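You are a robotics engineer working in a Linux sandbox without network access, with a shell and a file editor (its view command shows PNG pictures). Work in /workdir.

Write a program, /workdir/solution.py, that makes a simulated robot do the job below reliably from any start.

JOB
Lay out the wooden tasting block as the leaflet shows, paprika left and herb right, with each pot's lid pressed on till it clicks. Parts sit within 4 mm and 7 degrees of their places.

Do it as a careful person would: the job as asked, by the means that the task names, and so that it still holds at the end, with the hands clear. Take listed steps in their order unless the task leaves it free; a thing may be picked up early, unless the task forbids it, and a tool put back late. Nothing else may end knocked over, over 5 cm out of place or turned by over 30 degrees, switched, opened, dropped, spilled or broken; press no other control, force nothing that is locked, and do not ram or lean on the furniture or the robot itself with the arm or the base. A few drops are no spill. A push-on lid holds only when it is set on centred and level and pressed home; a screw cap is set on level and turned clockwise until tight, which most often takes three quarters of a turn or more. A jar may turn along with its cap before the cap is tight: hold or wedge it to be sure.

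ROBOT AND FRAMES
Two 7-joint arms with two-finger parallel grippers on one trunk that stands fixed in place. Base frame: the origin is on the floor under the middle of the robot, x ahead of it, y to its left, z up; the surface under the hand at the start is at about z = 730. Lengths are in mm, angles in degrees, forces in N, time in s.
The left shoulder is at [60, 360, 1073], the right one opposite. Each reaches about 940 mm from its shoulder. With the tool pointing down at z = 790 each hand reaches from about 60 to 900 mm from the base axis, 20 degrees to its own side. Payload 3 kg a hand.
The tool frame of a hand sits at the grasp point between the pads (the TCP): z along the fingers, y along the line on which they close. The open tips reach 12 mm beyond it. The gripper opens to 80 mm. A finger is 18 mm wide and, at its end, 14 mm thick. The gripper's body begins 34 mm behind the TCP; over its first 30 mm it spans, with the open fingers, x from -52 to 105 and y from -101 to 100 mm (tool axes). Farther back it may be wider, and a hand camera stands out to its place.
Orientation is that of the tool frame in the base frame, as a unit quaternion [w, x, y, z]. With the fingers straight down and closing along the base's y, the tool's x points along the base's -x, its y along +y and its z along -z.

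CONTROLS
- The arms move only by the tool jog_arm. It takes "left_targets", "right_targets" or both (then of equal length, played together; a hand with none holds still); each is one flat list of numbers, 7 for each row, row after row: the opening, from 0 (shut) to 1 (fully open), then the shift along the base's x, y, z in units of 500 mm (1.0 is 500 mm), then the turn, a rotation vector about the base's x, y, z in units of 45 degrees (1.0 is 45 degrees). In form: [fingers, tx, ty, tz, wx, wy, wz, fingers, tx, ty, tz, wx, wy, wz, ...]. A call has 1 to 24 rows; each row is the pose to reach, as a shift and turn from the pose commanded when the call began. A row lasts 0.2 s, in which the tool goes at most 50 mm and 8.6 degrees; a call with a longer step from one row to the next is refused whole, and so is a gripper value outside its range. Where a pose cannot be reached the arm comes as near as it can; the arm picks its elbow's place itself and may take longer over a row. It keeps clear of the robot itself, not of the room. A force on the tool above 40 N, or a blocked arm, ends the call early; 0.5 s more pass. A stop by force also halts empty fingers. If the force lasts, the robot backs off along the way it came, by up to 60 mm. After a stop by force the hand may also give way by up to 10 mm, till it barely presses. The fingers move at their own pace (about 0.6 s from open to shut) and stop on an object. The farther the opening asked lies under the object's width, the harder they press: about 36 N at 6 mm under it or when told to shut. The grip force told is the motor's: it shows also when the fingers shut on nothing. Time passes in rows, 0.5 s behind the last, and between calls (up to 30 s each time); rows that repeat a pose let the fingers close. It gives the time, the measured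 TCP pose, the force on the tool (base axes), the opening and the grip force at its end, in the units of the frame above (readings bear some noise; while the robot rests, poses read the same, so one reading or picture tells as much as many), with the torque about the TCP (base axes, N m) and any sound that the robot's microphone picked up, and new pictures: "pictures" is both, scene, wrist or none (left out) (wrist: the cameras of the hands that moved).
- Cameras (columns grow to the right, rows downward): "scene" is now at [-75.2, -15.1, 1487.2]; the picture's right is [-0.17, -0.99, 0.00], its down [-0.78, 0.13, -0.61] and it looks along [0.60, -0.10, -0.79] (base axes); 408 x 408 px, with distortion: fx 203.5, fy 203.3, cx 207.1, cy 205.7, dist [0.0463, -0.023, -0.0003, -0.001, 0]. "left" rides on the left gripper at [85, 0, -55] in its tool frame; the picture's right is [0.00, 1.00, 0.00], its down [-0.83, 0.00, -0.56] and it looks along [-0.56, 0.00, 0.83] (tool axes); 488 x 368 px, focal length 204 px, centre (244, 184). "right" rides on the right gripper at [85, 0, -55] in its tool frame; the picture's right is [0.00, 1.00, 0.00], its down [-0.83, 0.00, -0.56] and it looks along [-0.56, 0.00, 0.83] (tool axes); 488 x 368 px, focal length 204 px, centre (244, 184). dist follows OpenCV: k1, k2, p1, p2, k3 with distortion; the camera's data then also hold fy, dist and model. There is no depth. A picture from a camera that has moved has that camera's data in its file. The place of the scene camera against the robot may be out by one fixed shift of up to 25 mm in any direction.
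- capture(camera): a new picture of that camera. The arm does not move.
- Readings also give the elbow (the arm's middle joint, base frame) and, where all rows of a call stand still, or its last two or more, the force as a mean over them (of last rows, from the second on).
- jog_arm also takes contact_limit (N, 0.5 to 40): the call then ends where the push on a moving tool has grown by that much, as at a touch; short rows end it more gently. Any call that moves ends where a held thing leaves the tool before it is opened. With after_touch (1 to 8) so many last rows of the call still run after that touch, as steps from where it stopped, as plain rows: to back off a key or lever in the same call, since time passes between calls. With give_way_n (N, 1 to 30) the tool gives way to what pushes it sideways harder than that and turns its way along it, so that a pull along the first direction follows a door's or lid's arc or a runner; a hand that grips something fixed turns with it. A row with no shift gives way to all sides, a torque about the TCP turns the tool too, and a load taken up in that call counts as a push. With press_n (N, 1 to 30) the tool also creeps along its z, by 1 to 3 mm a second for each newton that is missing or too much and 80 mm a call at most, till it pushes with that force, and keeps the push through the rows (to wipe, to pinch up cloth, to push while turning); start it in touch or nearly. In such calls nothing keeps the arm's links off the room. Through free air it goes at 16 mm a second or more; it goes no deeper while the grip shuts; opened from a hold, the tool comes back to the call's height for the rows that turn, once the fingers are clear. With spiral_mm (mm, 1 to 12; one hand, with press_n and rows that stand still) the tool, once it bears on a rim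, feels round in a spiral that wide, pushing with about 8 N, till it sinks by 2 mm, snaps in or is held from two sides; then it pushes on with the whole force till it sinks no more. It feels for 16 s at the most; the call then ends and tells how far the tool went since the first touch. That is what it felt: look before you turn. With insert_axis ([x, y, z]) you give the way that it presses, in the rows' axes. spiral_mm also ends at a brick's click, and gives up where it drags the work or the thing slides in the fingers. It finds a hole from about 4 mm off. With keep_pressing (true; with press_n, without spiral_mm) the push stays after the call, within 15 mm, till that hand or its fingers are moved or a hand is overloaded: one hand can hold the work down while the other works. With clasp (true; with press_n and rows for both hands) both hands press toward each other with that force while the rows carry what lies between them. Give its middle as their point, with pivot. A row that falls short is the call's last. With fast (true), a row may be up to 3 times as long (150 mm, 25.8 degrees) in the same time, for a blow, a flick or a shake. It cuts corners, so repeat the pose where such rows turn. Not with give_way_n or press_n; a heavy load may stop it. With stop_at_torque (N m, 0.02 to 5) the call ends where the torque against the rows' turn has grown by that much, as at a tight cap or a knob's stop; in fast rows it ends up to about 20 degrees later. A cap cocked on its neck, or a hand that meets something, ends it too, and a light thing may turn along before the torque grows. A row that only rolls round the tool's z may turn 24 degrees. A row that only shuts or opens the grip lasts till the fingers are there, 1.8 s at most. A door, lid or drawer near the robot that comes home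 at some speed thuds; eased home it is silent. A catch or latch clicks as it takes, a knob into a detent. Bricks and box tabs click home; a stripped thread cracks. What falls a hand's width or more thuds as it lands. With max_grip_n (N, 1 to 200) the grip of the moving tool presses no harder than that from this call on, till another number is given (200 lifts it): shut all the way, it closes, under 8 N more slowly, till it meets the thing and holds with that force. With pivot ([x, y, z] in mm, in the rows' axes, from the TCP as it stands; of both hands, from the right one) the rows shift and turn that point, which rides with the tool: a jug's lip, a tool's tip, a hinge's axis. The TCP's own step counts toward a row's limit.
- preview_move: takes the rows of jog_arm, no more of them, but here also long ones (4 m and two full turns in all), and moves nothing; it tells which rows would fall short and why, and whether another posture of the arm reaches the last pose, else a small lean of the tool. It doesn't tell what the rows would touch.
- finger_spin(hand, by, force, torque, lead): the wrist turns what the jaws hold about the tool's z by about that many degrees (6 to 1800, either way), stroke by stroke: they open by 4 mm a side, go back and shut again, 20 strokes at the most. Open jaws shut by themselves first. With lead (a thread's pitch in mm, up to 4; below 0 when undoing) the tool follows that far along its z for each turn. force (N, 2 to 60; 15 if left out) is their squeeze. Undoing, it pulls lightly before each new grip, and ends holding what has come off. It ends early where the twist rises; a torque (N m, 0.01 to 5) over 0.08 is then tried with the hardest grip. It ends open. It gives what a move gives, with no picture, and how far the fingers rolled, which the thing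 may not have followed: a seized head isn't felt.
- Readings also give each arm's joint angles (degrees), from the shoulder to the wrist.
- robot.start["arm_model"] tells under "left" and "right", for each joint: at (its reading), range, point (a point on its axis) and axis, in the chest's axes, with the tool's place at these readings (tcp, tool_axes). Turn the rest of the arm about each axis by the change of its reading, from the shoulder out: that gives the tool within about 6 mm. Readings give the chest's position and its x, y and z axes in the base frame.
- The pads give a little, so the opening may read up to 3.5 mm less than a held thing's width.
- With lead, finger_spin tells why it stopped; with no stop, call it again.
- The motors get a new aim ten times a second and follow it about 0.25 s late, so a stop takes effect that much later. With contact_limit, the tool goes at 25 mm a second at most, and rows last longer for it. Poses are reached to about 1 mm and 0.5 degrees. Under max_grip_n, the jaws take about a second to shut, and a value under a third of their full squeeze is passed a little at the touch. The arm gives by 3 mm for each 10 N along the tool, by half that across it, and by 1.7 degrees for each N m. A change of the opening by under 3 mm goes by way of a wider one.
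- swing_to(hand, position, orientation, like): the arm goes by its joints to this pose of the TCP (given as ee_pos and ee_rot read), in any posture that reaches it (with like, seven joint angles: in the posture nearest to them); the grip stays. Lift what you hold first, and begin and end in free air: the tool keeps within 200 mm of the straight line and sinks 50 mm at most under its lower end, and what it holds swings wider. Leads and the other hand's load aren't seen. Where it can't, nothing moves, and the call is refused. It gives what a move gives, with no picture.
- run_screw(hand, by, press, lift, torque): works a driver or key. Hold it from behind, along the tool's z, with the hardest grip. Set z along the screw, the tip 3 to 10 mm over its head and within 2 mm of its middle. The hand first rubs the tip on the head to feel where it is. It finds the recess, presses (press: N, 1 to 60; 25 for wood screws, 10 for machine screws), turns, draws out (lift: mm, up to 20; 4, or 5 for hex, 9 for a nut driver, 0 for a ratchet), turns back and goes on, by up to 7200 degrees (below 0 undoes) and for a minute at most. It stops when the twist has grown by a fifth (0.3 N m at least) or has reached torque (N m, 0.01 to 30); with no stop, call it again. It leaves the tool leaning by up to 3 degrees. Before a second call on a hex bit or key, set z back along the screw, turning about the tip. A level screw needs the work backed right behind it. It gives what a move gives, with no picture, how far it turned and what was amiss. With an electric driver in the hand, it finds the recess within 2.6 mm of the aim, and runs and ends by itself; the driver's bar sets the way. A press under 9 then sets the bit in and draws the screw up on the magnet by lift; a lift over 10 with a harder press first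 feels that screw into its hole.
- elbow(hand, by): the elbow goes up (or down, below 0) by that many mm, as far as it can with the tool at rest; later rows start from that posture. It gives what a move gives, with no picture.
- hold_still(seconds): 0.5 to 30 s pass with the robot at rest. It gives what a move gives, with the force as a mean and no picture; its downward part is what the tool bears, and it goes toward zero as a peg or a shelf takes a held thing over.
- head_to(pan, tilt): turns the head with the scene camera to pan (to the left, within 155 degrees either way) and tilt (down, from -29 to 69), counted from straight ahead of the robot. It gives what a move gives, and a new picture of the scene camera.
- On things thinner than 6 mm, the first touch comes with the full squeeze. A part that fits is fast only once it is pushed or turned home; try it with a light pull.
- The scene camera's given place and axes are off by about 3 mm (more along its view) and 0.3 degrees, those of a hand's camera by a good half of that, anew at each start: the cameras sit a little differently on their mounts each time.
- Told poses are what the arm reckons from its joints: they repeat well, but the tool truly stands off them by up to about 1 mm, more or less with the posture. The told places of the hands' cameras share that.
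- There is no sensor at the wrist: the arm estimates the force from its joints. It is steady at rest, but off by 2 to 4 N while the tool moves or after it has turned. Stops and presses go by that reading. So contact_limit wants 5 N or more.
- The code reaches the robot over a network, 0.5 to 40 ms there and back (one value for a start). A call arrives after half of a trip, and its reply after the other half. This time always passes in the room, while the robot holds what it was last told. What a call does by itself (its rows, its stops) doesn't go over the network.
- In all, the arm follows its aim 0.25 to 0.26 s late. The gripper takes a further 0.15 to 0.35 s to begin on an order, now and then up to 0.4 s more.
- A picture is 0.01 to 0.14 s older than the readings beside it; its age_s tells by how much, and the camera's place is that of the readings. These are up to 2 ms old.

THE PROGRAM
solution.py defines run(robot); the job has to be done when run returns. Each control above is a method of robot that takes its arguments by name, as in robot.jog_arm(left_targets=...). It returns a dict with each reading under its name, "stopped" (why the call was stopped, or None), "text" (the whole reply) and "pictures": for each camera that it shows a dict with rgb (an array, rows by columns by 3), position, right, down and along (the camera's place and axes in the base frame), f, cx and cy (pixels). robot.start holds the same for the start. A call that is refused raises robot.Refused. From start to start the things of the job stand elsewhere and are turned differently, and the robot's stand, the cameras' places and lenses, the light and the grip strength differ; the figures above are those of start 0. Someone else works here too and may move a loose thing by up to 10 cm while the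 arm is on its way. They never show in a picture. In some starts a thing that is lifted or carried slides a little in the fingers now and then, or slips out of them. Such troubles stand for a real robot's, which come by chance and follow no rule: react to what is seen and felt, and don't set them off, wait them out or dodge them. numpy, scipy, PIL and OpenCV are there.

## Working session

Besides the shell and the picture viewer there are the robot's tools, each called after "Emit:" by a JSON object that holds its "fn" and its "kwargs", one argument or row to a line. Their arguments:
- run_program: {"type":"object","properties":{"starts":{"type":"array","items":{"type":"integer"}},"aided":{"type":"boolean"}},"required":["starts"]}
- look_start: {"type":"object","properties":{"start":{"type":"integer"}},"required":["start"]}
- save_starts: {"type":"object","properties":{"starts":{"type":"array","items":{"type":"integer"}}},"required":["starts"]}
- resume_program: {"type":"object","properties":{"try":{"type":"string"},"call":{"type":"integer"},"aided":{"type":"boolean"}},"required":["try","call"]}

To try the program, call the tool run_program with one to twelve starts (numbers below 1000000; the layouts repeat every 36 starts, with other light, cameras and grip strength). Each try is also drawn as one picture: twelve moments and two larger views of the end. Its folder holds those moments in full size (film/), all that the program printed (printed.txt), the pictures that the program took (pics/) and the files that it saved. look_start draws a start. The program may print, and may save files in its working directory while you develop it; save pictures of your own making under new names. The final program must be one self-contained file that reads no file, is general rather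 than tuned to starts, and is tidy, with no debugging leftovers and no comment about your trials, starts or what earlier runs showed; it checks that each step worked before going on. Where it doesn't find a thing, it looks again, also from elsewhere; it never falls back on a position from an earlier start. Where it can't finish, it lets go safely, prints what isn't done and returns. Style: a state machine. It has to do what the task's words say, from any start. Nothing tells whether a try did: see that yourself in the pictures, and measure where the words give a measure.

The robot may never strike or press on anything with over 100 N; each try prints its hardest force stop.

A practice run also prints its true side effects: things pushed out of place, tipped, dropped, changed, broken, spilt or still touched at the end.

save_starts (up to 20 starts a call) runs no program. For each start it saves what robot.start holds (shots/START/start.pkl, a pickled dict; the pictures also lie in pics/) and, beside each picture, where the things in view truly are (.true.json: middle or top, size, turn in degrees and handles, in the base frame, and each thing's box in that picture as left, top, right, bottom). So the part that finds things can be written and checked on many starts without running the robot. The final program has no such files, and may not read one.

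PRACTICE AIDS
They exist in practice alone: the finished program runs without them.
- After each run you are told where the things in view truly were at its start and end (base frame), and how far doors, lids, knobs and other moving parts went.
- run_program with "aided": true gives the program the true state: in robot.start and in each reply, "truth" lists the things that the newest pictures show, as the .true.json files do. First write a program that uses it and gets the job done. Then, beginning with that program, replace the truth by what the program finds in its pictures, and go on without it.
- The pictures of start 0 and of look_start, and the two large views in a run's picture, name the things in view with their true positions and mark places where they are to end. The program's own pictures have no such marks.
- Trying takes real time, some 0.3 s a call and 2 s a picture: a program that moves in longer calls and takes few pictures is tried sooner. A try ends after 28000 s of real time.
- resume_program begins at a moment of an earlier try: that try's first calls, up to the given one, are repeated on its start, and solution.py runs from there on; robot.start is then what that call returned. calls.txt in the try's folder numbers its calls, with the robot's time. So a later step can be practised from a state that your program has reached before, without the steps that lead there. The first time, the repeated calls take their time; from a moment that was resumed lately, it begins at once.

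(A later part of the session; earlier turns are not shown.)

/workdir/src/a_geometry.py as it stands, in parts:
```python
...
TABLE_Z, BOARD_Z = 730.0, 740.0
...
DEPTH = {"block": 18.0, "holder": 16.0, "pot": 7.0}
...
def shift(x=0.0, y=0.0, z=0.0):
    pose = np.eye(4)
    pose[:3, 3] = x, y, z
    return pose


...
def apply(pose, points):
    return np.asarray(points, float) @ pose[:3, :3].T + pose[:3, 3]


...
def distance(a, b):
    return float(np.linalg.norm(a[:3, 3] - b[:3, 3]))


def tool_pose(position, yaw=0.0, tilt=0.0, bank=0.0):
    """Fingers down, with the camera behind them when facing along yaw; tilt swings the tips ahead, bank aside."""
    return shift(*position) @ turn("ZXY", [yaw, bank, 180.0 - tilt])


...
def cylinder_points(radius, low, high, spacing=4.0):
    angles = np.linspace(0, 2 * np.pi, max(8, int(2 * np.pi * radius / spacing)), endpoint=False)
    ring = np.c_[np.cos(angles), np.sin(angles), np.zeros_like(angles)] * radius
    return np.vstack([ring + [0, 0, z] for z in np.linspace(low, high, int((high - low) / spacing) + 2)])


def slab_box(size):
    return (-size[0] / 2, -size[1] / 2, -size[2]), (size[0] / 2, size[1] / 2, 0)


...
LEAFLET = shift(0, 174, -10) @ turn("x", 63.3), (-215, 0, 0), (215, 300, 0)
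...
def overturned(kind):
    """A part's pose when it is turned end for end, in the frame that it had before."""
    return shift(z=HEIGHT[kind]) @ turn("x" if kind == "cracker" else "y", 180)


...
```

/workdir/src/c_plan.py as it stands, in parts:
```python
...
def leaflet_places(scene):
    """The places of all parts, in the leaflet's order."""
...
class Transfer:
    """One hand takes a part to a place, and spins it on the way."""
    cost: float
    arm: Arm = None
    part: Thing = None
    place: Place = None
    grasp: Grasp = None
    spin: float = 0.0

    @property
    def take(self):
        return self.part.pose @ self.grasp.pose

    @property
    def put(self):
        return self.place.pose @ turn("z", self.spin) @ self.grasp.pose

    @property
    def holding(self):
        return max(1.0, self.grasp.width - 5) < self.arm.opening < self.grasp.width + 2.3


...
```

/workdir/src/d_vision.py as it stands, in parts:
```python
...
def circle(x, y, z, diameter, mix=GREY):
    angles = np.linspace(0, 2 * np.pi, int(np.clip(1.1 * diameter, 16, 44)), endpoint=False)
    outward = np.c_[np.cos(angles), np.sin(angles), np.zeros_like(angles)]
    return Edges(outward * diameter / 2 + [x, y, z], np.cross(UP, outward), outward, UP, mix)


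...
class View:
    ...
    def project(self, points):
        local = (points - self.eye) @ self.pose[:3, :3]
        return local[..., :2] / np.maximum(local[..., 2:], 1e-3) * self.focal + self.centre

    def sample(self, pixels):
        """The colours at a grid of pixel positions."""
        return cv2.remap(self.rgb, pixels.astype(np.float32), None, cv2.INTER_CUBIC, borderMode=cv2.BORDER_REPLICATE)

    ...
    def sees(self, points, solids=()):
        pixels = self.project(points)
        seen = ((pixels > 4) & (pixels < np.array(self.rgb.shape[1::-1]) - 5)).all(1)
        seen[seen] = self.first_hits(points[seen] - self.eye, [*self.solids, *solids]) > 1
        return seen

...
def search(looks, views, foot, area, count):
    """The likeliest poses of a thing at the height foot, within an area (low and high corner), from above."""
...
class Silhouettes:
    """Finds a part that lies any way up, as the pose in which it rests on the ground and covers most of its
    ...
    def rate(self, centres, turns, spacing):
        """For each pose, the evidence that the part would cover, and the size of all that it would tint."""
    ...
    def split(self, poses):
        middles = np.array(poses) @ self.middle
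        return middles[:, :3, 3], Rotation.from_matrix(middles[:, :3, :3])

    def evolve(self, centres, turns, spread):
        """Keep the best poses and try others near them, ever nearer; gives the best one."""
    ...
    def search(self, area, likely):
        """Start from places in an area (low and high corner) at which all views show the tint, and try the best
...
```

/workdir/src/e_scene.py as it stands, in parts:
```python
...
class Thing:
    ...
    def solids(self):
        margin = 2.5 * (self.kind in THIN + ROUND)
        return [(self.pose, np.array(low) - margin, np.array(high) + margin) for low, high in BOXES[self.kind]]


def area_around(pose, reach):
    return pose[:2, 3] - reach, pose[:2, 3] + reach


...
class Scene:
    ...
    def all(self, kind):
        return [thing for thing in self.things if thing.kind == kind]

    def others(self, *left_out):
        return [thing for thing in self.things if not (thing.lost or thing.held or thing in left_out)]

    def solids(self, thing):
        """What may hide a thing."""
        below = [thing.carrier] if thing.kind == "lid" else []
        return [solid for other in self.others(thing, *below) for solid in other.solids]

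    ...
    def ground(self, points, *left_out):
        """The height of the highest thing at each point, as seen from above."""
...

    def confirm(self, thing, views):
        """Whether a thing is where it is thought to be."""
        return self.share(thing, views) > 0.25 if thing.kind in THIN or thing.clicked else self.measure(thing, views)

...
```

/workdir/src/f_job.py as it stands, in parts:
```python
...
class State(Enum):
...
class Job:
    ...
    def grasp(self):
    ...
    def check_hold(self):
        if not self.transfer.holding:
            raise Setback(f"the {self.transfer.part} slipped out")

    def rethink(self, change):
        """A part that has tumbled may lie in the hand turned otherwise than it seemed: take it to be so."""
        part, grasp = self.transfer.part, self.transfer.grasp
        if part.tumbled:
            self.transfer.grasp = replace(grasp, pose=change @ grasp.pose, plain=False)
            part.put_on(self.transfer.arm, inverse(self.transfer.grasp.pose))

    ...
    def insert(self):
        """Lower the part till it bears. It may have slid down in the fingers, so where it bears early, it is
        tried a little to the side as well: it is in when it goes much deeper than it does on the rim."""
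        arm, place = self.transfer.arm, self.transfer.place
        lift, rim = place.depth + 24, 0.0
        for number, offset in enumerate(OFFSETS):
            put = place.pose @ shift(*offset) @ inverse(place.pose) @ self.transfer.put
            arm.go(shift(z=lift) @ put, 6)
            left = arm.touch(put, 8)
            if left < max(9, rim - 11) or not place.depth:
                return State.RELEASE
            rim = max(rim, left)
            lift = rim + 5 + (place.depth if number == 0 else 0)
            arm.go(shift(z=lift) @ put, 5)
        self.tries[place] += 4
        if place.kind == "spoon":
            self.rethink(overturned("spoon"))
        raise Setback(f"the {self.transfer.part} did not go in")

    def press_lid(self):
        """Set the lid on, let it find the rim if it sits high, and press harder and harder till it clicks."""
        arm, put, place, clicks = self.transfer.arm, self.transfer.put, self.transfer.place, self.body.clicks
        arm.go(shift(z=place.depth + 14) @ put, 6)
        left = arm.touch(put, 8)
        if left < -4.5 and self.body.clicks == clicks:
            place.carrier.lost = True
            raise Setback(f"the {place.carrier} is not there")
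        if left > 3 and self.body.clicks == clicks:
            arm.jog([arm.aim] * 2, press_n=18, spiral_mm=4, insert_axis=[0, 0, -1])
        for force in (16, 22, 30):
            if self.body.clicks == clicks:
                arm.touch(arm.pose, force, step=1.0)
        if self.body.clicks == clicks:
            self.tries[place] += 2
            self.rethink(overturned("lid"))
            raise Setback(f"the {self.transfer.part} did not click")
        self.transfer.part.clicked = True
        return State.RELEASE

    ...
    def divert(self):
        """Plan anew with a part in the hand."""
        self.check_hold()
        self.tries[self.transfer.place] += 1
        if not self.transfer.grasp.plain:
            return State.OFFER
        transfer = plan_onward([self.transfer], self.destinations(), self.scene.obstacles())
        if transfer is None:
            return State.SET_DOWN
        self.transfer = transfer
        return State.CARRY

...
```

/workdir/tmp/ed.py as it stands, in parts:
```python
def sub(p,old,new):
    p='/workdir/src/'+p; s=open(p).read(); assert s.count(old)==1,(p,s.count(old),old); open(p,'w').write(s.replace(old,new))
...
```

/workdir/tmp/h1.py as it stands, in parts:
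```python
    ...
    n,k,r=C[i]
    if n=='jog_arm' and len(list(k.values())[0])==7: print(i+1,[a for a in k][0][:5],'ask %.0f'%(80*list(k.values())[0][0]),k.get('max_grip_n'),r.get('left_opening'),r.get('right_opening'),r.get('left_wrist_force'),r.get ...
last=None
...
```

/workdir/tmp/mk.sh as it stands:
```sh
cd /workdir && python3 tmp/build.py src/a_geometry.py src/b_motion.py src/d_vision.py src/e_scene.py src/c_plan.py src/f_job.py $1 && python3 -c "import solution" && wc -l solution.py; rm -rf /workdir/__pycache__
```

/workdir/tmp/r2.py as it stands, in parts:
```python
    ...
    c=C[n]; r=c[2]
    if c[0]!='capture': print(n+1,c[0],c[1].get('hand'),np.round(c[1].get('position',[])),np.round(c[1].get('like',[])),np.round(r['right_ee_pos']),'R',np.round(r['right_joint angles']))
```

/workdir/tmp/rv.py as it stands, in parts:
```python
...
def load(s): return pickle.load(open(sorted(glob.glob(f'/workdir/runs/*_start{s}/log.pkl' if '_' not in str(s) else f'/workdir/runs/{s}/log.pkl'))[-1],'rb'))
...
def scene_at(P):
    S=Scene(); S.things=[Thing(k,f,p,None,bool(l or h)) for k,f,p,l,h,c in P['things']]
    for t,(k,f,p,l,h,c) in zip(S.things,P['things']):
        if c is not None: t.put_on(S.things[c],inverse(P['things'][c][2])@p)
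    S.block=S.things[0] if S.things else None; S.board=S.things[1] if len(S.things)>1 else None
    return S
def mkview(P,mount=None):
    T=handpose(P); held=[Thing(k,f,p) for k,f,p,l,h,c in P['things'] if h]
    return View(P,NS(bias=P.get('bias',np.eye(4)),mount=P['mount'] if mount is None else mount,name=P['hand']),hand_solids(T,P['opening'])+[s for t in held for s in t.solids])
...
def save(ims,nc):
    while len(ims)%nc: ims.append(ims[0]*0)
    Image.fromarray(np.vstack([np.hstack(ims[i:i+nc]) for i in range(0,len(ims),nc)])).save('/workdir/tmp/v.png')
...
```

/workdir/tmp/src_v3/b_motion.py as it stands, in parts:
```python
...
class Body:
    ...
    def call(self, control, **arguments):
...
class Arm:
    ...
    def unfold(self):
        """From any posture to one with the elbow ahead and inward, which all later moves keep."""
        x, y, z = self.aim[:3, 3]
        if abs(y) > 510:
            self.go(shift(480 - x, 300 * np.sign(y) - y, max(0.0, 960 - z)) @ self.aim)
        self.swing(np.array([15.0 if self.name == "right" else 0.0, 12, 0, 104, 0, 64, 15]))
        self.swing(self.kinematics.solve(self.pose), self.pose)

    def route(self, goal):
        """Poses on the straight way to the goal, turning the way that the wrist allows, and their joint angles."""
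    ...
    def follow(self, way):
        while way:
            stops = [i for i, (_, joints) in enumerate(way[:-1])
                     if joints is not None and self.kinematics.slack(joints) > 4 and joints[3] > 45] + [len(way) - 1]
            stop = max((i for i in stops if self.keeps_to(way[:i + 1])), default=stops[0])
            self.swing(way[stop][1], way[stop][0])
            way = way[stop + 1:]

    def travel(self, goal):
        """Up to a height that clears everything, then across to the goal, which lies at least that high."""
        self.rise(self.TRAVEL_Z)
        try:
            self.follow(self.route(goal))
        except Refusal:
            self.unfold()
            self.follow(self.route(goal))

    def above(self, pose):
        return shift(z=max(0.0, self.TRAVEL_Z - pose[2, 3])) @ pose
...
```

View /workdir/tmp/v.png

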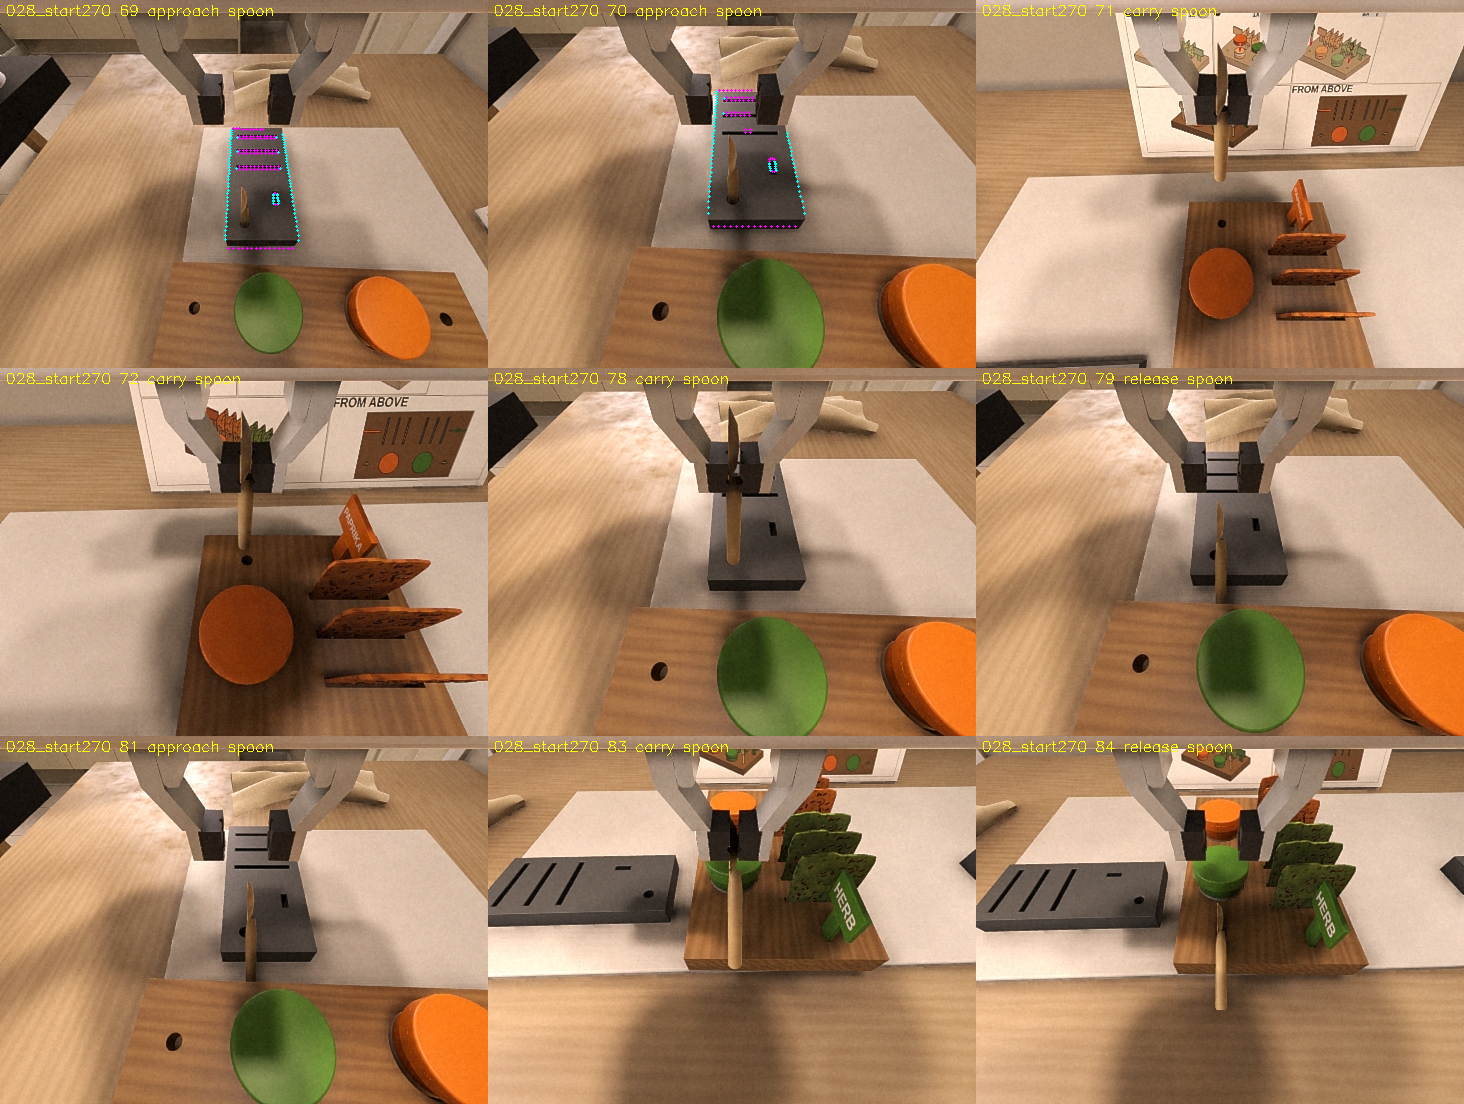

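```bash
cd /workdir/tmp; cat > s1.py <<'E'
from rv import *
C=pickle.load(open('/workdir/runs/028_start270/calls.pkl','rb'))
for i in range(291,311):
    n,k,r=C[i]; print(i+1,n,k.get('position') and np.round(k['position'],1),r.get('time_s'),r.get('right_ee_pos'),r.get('right_wrist_force'),r.get('right_opening'),(r.get('stopped') or '')[:40])
L=load('028_start270'); print([(i,L[i].get('age_s')) for i in range(66,80)])
ims=[]
for run,i in (('028_start270',71),('028_start270',72),('028_start270',74),('028_start270',76),('028_start270',78),('028_start270',83),('028_start265',0),('028_start276',0)):
    L=load(run)
    if not i: i=[j for j,P in enumerate(L) if P['tag']=='carry spoon'][0]
    P=L[i]; v=mkview(P); T=[p for k,f,p,l,h,c in P['things'] if h][0]
    im=cv2.resize(P['rgb'],None,fx=3,fy=3,interpolation=cv2.INTER_CUBIC)
    for z in (0,20,40,58,70,82):
        for p in v.project(apply(T,cylinder_points(4,z,z,2))): cv2.circle(im,tuple(int(x) for x in (p+.5)*3),1,(0,255,255),-1)
    im=np.ascontiguousarray(im[::-1,::-1][40:760,640:820]); cv2.putText(im,f'{run[-3:]} {i}',(5,15),0,0.5,(255,0,0),1); ims.append(im)
save(ims,8)
E
python3 s1.py
```

```text
292 swing_to [481.2 311.5 910.1] 447.5 [400.1, -499.7, 910.0] [0.7, 1.0, -1.1] 58.0 
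293 swing_to [400.8 498.2 910. ] 448.7 [400.4, -499.3, 909.9] [0.3, -0.6, -0.9] 58.0 
294 jog_arm None 449.9 [400.2, -499.7, 909.9] [0.2, 0.1, -0.5] 22.0 
295 swing_to [ 499.2 -209.1  910. ] 451.5 [499.5, -208.2, 910.3] [1.7, -0.2, -0.7] 22.0 
296 swing_to [598.2  81.5 910. ] 453.7 [598.5, 82.3, 910.4] [0.9, -0.7, -1.3] 22.0 
297 capture None None None None None 
298 jog_arm None 455.5 [598.3, 84.5, 849.2] [0.5, -0.3, -0.6] 22.0 
299 capture None None None None None 
300 jog_arm None 456.8 [598.3, 84.3, 834.0] [0.4, 0.1, -1.2] 22.0 
301 jog_arm None 459.1 [598.3, 84.8, 804.4] [0.3, -1.7, -0.3] 22.0 
302 jog_arm None 460.2 [598.3, 84.8, 804.4] [-0.4, -0.6, -0.4] 5.4 
303 jog_arm None 461.8 [598.3, 84.9, 829.5] [-0.7, -0.7, -1.4] 5.4 
304 jog_arm None 463.5 [598.4, 84.0, 910.1] [1.0, -1.0, -2.0] 5.4 
305 swing_to [763.4  -4.4 910. ] 466.4 [763.8, -3.9, 910.5] [-1.4, 2.1, 1.0] 5.4 
306 capture None None None None None 
307 jog_arm None 468.3 [763.2, -3.9, 848.8] [-1.2, 0.9, 0.0] 5.4 
308 capture None None None None None 
309 jog_arm None 469.3 [763.3, -4.0, 848.9] [-1.9, 1.3, 0.0] 5.4 
310 jog_arm None 472.5 [763.5, -4.2, 824.4] [1.4, 0.0, 1.8] 5.4 stopped in row 13 (right hand): the forc
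311 jog_arm None 474.3 [763.3, -4.4, 847.1] [1.0, -0.4, -0.7] 5.4 
[(66, 0.124), (67, 0.11), (68, 0.1), (69, 0.12), (70, 0.126), (71, 0.099), (72, 0.118), (73, 0.099), (74, 0.118), (75, 0.123), (76, 0.118), (77, 0.106), (78, 0.102), (79, 0.113)]
```

View /workdir/tmp/v.png

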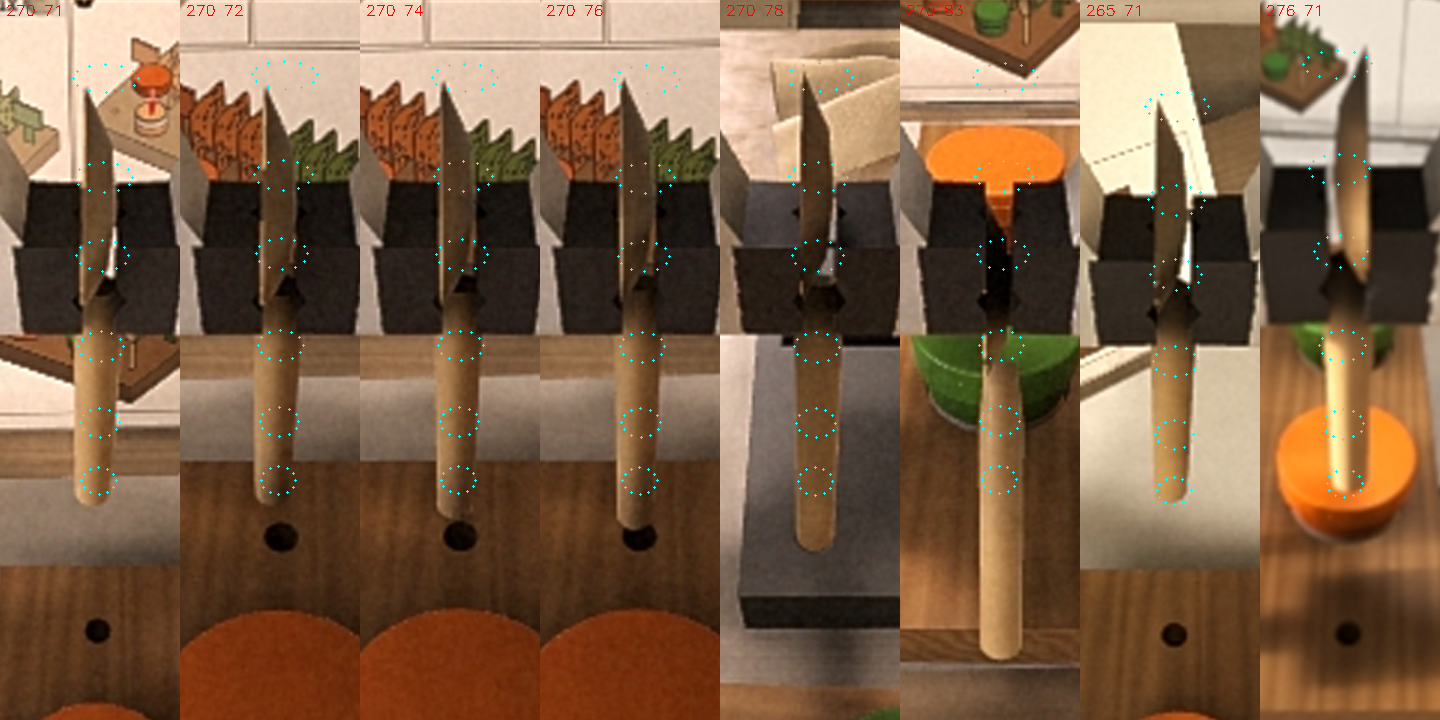

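```bash
cd /workdir/tmp; cat > s2.py <<'E'
import glob,re,pickle,sys,numpy as np
from collections import Counter,defaultdict
rows=[]; T=defaultdict(Counter)
for d in sorted(sum((glob.glob('/workdir/runs/'+p) for p in sys.argv[1:]),[])):
    C=pickle.load(open(d+'/calls.pkl','rb')); L=pickle.load(open(d+'/log.pkl','rb')); byc={P['call']:P for P in L}
    lines=open(d+'/notes.txt').read().split('\n'); st=''; kind=''; n=0; H=defaultdict(list)
    for l in lines:
        m=re.match(r'\s*[\d.]+ #\d+ ([A-Z_]+) ?([A-Z ]*)',l)
        if m:
            if st=='INSERT': T[kind][n if m.group(1)=='RELEASE' else 'fail']+=1
            st=m.group(1); kind=(m.group(2).split() or [''])[-1]; n=0
        n+='touch' in l
        m=re.search(r'#(\d+)\s+fit (block|holder) (\d) n\d+ s([\d.]+) l([\d.]+).*\((\S+) (\S+) ',l)
        if m and st in('APPROACH','CARRY','RELEASE'):
            c=int(m.group(1)); p=np.array([float(m.group(6)),float(m.group(7))]); key=m.group(2),round(p[1]/250) if m.group(2)=='holder' else 0
            H[key].append((st,int(m.group(3)),p,byc[c]['age_s'],[x[0] for x in C[:c-1]][-1],float(m.group(5))))
    for k,v in H.items():
        med=np.median([x[2] for x in v],0)
        if len(v)>5: rows+=[(x[0],x[1],np.linalg.norm(x[2]-med),x[3],x[4],x[5]) for x in v]
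for name,sel in (('first',lambda r:r[1]==1 and r[0]!='RELEASE'),('both',lambda r:r[1]==2),('release',lambda r:r[0]=='RELEASE')):
    for lo,hi in ((0,.05),(.05,.09),(.09,.2)):
        e=np.array([r[2] for r in rows if sel(r) and lo<=r[3]<hi and r[2]<10]); s=np.array([r[5] for r in rows if sel(r) and lo<=r[3]<hi])
        if len(e): print(name,lo,hi,len(e),'err 50/90/99/max',np.percentile(e,[50,90,99,100]).round(2),'last support 5/50',np.percentile(s,[5,50]).round(2))
for k,v in T.items(): print(k,dict(v))
E
python3 s2.py '023*' '026*' '027*' '028*'
```

```text
first 0 0.05 569 err 50/90/99/max [0.3  0.71 1.32 1.84] last support 5/50 [0.8  0.96]
first 0.05 0.09 100 err 50/90/99/max [0.41 0.76 1.12 1.3 ] last support 5/50 [0.8  0.95]
first 0.09 0.2 220 err 50/90/99/max [0.51 1.22 2.28 2.82] last support 5/50 [0.71 0.93]
both 0 0.05 572 err 50/90/99/max [0.25 0.64 1.22 1.84] last support 5/50 [0.73 0.95]
both 0.05 0.09 93 err 50/90/99/max [0.3  0.73 1.24 1.32] last support 5/50 [0.71 0.95]
both 0.09 0.2 218 err 50/90/99/max [0.41 1.1  2.06 2.75] last support 5/50 [0.54 0.9 ]
release 0 0.05 319 err 50/90/99/max [0.32 0.81 1.56 1.93] last support 5/50 [0.73 0.95]
release 0.05 0.09 62 err 50/90/99/max [0.36 1.09 1.36 1.36] last support 5/50 [0.69 0.95]
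release 0.09 0.2 122 err 50/90/99/max [0.45 1.47 1.84 2.66] last support 5/50 [0.66 0.92]
CRACKER {1: 214, 3: 2, 5: 1}
SIGN {7: 3, 1: 62, 3: 6, 11: 1}
POT {1: 74, 4: 1, 6: 1, 2: 1}
SPOON {1: 71, 'fail': 3, 2: 1}
LID {1: 12}
```

```bash
cd /workdir/tmp; python3 - <<'E'
import glob,re,numpy as np
from collections import defaultdict
D=defaultdict(list)
for f in sorted(glob.glob('/workdir/runs/02*/notes.txt')):
    st='';last=None
    for l in open(f):
        m=re.match(r'\s*[\d.]+ #\d+ ([A-Z_]+) ?([A-Z ]*)',l)
        if m:
            if st=='INSERT' and m.group(1)=='RELEASE': D[kind].append((last,f[14:-10]))
            st=m.group(1); kind=(m.group(2).split() or [''])[-1]
        m=re.search(r'touch 8 left (\S+)',l)
        if m: last=float(m.group(1))
for k,v in D.items():
    v.sort(); print(k,len(v),np.percentile([x[0] for x in v],[5,50,95]).round(1),v[:6],v[-5:])
E
cat > s3.py <<'E'
from rv import *
from multiprocessing import Pool
def sil(S,thing,views):
    table, leaflet = (shift(z=TABLE_Z), *slab_box((4000, 4000, 10))), (S.board.pose @ LEAFLET[0], *LEAFLET[1:])
    alike = [leaflet] + [solid for other in S.others(thing) if other.tint == thing.tint for solid in other.solids]
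    return Silhouettes(thing.kind, thing.tint, views, [table, leaflet, S.board_solid, *S.solids(thing)], alike + [table] * (thing.tint == "wood"), lambda points: S.ground(points, thing))
def one(run):
    L=load(run); I=[P for P in L if P['tag']=='inspect'][:3]
    if len(I)<3: return run
    S=scene_at(I[0]); V=[mkview(P) for P in I]; out=run[:3]+run[9:]
    for th in S.all('spoon'):
        if th.carrier is S.block:
            Z=sil(S,th,V); w,s=Z.rate(*Z.split([th.pose]),2.5); p=Z.evolve(*Z.split([th.pose]),1.0); w2,s2=Z.rate(*Z.split([p]),2.5)
            p3,q=Z.search(area_around(th.pose,70),[]); w3,_=Z.rate(*Z.split([p3]),2.5)
            out+=' | q%.2f ratio %.2f off %.0f'%(w[0]/(s[0]+.005),w[0]/w3[0],distance(p3@Z.middle,th.middle))
    return out
if __name__=='__main__':
    R=[d.split('/')[-1] for p in sys.argv[1:] for d in sorted(glob.glob('/workdir/runs/'+p))]
    for r in Pool(2).imap(one,R): print(r,flush=True)
E
python3 s3.py '027*' '028*'
```

```text
CRACKER 324 [-0.8  0.1  1. ] [(-5.2, '028_start276'), (-4.7, '020_start240'), (-4.1, '028_start272'), (-4.0, '021_start8'), (-3.9, '027_start258'), (-3.3, '023_start251')] [(5.7, '023_start249'), (6.2, '023_start248'), (6.3, '020_start238'), (8.7, '020_start237'), (11.7, '023_start243')]
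SIGN 108 [-5.5  0.1  0.6] [(-6.5, '028_start276'), (-6.0, '020_start240'), (-6.0, '028_start274'), (-5.6, '020_start244'), (-5.6, '027_start258'), (-5.5, '023_start251')] [(0.7, '022_start15'), (0.7, '025_start15'), (1.0, '027_start261'), (1.6, '021_start8'), (10.1, '027_start262')]
POT 107 [-0.2  0.3  1.8] [(-0.4, '023_start234'), (-0.3, '020_start242'), (-0.3, '022_start4'), (-0.2, '020_start239'), (-0.2, '020_start240'), (-0.2, '020_start244')] [(3.5, '028_start268'), (3.9, '028_start272'), (4.3, '023_start248'), (4.5, '023_start245'), (6.5, '020_start239')]
SPOON 101 [-5.4  0.1  2.5] [(-5.7, '020_start240'), (-5.7, '023_start251'), (-5.7, '028_start270'), (-5.7, '028_start276'), (-5.5, '020_start244'), (-5.4, '025_start22')] [(2.6, '025_start4'), (2.7, '026_start250'), (2.8, '023_start250'), (3.5, '028_start275'), (5.4, '028_start270')]
LID 16 [-1.2  0.4  3.7] [(-1.4, '028_start267'), (-1.1, '023_start250'), (-0.5, '028_start274'), (-0.3, '027_start262'), (-0.2, '023_start249'), (-0.2, '025_start22')] [(1.4, '028_start267'), (2.5, '020_start238'), (2.6, '020_start242'), (3.3, '020_start241'), (5.0, '023_start245')]
027252 | q0.09 ratio 0.43 off 4 | q0.47 ratio 0.91 off 1
027253 | q0.10 ratio 0.36 off 7 | q0.19 ratio 0.42 off 3
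027254 | q0.37 ratio 0.72 off 3 | q0.26 ratio 0.77 off 4
027255 | q0.15 ratio 0.61 off 5 | q0.50 ratio 0.92 off 2
027256 | q0.32 ratio 0.69 off 4 | q0.30 ratio 0.72 off 2
027257 | q0.45 ratio 0.81 off 3 | q0.12 ratio 0.36 off 7
027258 | q0.05 ratio 0.15 off 10 | q0.46 ratio 0.94 off 3
027259 | q0.29 ratio 0.88 off 2 | q0.47 ratio 0.88 off 1
027260 | q0.24 ratio 0.78 off 6 | q0.15 ratio 0.45 off 8
027261 | q0.30 ratio 0.81 off 8 | q0.25 ratio 0.68 off 8
027262 | q-0.01 ratio -0.05 off 11 | q0.44 ratio 0.84 off 2
027264 | q0.31 ratio 0.71 off 3 | q0.22 ratio 0.75 off 3
028265 | q0.16 ratio 0.49 off 3 | q0.48 ratio 0.91 off 2
028266 | q0.41 ratio 0.85 off 2 | q0.05 ratio 0.20 off 21
028267 | q0.27 ratio 0.71 off 1 | q0.32 ratio 0.67 off 3
028268 | q0.35 ratio 0.90 off 4 | q0.07 ratio 0.33 off 7
028269 | q0.15 ratio 0.57 off 2 | q0.23 ratio 0.63 off 15
028270 | q-0.05 ratio -0.12 off 26
028272 | q0.47 ratio 0.87 off 2 | q0.04 ratio 0.15 off 18
028273 | q0.30 ratio 0.62 off 3 | q0.37 ratio 0.51 off 87
028274 | q0.04 ratio 0.22 off 4 | q0.39 ratio 0.93 off 1
028275 | q-0.00 ratio -0.00 off 125 | q0.36 ratio 0.85 off 2
028276 | q0.23 ratio 0.65 off 4 | q0.45 ratio 0.76 off 3
028277 | q0.40 ratio 0.86 off 2 | q0.12 ratio 0.39 off 9
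```

```bash
cd /workdir/tmp; cat > s4.py <<'E'
from rv import *
def ratios(S,V,pose):
    out=[]
    for v in V:
        mid=apply(pose,cylinder_points(1.5,18,18)[:8]); ring=apply(pose,cylinder_points(8,18,18)[:12])
        solids=[s for t in S.others() if t.kind!='spoon' and t is not S.block for s in t.solids]
        if v.sees(mid,solids).all():
            a,b=(np.median(v.sample(v.project(p)[None]).mean(2)) for p in (mid,ring)); out.append(a/b)
    return out
E,F,R1=[],[],[]
for d in sorted(sum((glob.glob('/workdir/runs/'+p) for p in ('020*','023*','026*','027*','028*')),[])):
    run=d.split('/')[-1]; L=load(run); I=[P for P in L if P['tag']=='inspect'][:3]
    if len(I)<3: continue
    S=scene_at(I[0]); V=[mkview(P) for P in I]
    for pl in leaflet_places(S)[-2:]:
        r=ratios(S,V,pl.pose); F.append((min(r,default=9),np.round(r,2),run))
    for P in L:
        if P['tag']=='release spoon':
            S=scene_at(P); v=[mkview(P)]
            for pl in leaflet_places(S)[-2:]:
                full=any(distance(t.pose,pl.pose)<4 for t in S.all('spoon')); r=ratios(S,v,pl.pose)
                if r: (R1 if full else E).append((r[0],run))
F.sort(key=lambda x:x[0]); print('inspect',len(F)); [print(x) for x in F[:12]]
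R1.sort(); print('release full',len(R1),[(round(float(a),2),b) for a,b in R1[:6]])
E.sort(); print('empty',len(E),np.percentile([e[0] for e in E],[5,50,90,100]).round(2))
E
python3 s4.py
```

```text
inspect 88
(np.float32(0.008378766), array([1.13, 0.08, 0.01], dtype=float32), '028_start270')
(np.float32(0.041419204), array([0.16, 0.13, 0.04], dtype=float32), '028_start270')
(np.float32(0.18291198), array([0.49, 0.29, 0.18], dtype=float32), '027_start252')
(np.float32(0.18645765), array([0.55, 0.4 , 0.19], dtype=float32), '026_start263')
(np.float32(0.19188793), array([1.55, 0.37, 0.19], dtype=float32), '023_start234')
(np.float32(0.19209917), array([0.4 , 0.29, 0.19], dtype=float32), '020_start237')
(np.float32(0.19964926), array([0.44, 0.31, 0.2 ], dtype=float32), '027_start256')
(np.float32(0.20174542), array([0.3 , 0.27, 0.2 ], dtype=float32), '028_start272')
(np.float32(0.2048607), array([0.46, 0.32, 0.2 ], dtype=float32), '028_start267')
(np.float32(0.21030475), array([0.47, 0.34, 0.21], dtype=float32), '028_start265')
(np.float32(0.2192251), array([0.66, 0.33, 0.22], dtype=float32), '027_start261')
(np.float32(0.22340336), array([0.48, 0.34, 0.22], dtype=float32), '028_start273')
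release full 87 [(0.44, '023_start249'), (0.48, '023_start243'), (0.52, '027_start264'), (0.54, '028_start267'), (0.54, '027_start259'), (0.55, '020_start243')]
empty 1 [0.13 0.13 0.13 0.13]
```

```bash
cd /workdir/tmp; python3 - <<'E'
from ed import *
sub('b_motion.py','''        """Up to a height that clears everything, then across to the goal, which lies at least that high."""''','''        """Up to a height that clears everything, then across to the goal, which lies at least that high.
        The arm comes to rest there, since a picture is a little older than the pose that is told with it."""''')
sub('b_motion.py','''            self.unfold()
            self.follow(self.route(goal))
''','''            self.unfold()
            self.follow(self.route(goal))
        self.body.call("hold_still", seconds=0.5)
''')
sub('e_scene.py','''    def confirm(self, thing, views):
        """Whether a thing is where it is thought to be."""
''','''    def gapes(self, part, views):
        """Whether the opening in which a part should stand is dark and empty."""
        height = DEPTH[part.carrier.kind] + 0.5
        rings = [apply(part.pose, cylinder_points(radius, height, height)) for radius in (1.5, 8)]
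        shades = [np.divide(*(np.median(view.sample(view.project(ring)[None])) + 1 for ring in rings))
                  for view in views if view.sees(rings[0], self.solids(part)).all()]
        return bool(shades) and np.median(shades) < 0.2

    def confirm(self, thing, views):
        """Whether a thing is where it is thought to be. On the block, a spoon's tint alone does not tell."""
        if thing.kind == "spoon" and thing.carrier is self.block and self.gapes(thing, views):
            return False
''')
sub('c_plan.py','''    """One hand takes a part to a place, and spins it on the way."""''','''    """One hand takes a part to a place, and spins it on the way. Putting it in has failed so many times."""''')
sub('c_plan.py','''    spin: float = 0.0

''','''    spin: float = 0.0
    failures: int = 0

''')
sub('f_job.py','''        self.tries[place] += 4
''','''        self.transfer.failures += 1
''')
sub('f_job.py','''            self.tries[place] += 2
            self.rethink(overturned("lid"))''','''            self.transfer.failures += 1
            self.rethink(overturned("lid"))''')
sub('f_job.py','''        """Plan anew with a part in the hand."""
        self.check_hold()
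        self.tries[self.transfer.place] += 1
''','''        """Plan anew with a part in the hand. One that will not go in, held like this, needs a new grasp."""
        self.check_hold()
        self.tries[self.transfer.place] += 1 + self.transfer.failures
        if self.transfer.failures > 1:
            return State.SET_DOWN
''')
E
cat > s5.py <<'E'
from rv import *
import e_scene
M=[]
_m=np.median
for d in sorted(sum((glob.glob('/workdir/runs/'+p) for p in ('020*','023*','026*','027*','028*')),[])):
    run=d.split('/')[-1]; L=load(run); I=[P for P in L if P['tag']=='inspect'][:3]
    if len(I)<3: continue
    S=scene_at(I[0]); V=[mkview(P) for P in I]
    for th in S.all('spoon'):
        if th.carrier is S.block:
            rings=[apply(th.pose,cylinder_points(r,18.5,18.5)) for r in (1.5,8)]
            sh=[np.divide(*(np.median(v.sample(v.project(r)[None]))+1 for r in rings)) for v in V if v.sees(rings[0],S.solids(th)).all()]
            M.append((round(float(np.median(sh)),2) if sh else 9,len(sh),run,bool(S.gapes(th,V))))
print(sorted(M)[:8]); print(Counter(m[1] for m in M))
E
python3 s5.py; cd ..; sh tmp/mk.sh tmp/dev.py
```

```text
[(0.1, 3, '028_start270', True), (0.23, 3, '028_start272', False), (0.3, 3, '023_start251', False), (0.31, 3, '027_start258', False), (0.32, 3, '023_start234', False), (0.33, 3, '023_start248', False), (0.33, 3, '028_start266', False), (0.34, 3, '027_start252', False)]
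Counter({3: 87})
1980 solution.py
```

```bash
cd /workdir; sed -i 's/np.median(shades) < 0.2$/np.median(shades) < 0.18/' src/e_scene.py; sh tmp/mk.sh tmp/dev.py; cat > tmp/endv.py <<'E'
from rv import *
ims=[]
for s in sys.argv[1:]:
    P=load(s)[-2]; im=np.ascontiguousarray(P['rgb'][::-1,::-1]); P=load(s)[-1]; im2=np.ascontiguousarray(P['rgb'][::-1,::-1])
    for x in (im,im2): cv2.putText(x,f"{s} {P['tag']}",(5,15),0,0.5,(255,255,0),1); ims.append(cv2.resize(x,None,fx=.75,fy=.75,interpolation=cv2.INTER_AREA))
save(ims,4)
E
cd tmp; python3 endv.py 028_start267 028_start269 028_start277 028_start274
```

```text
1980 solution.py
```

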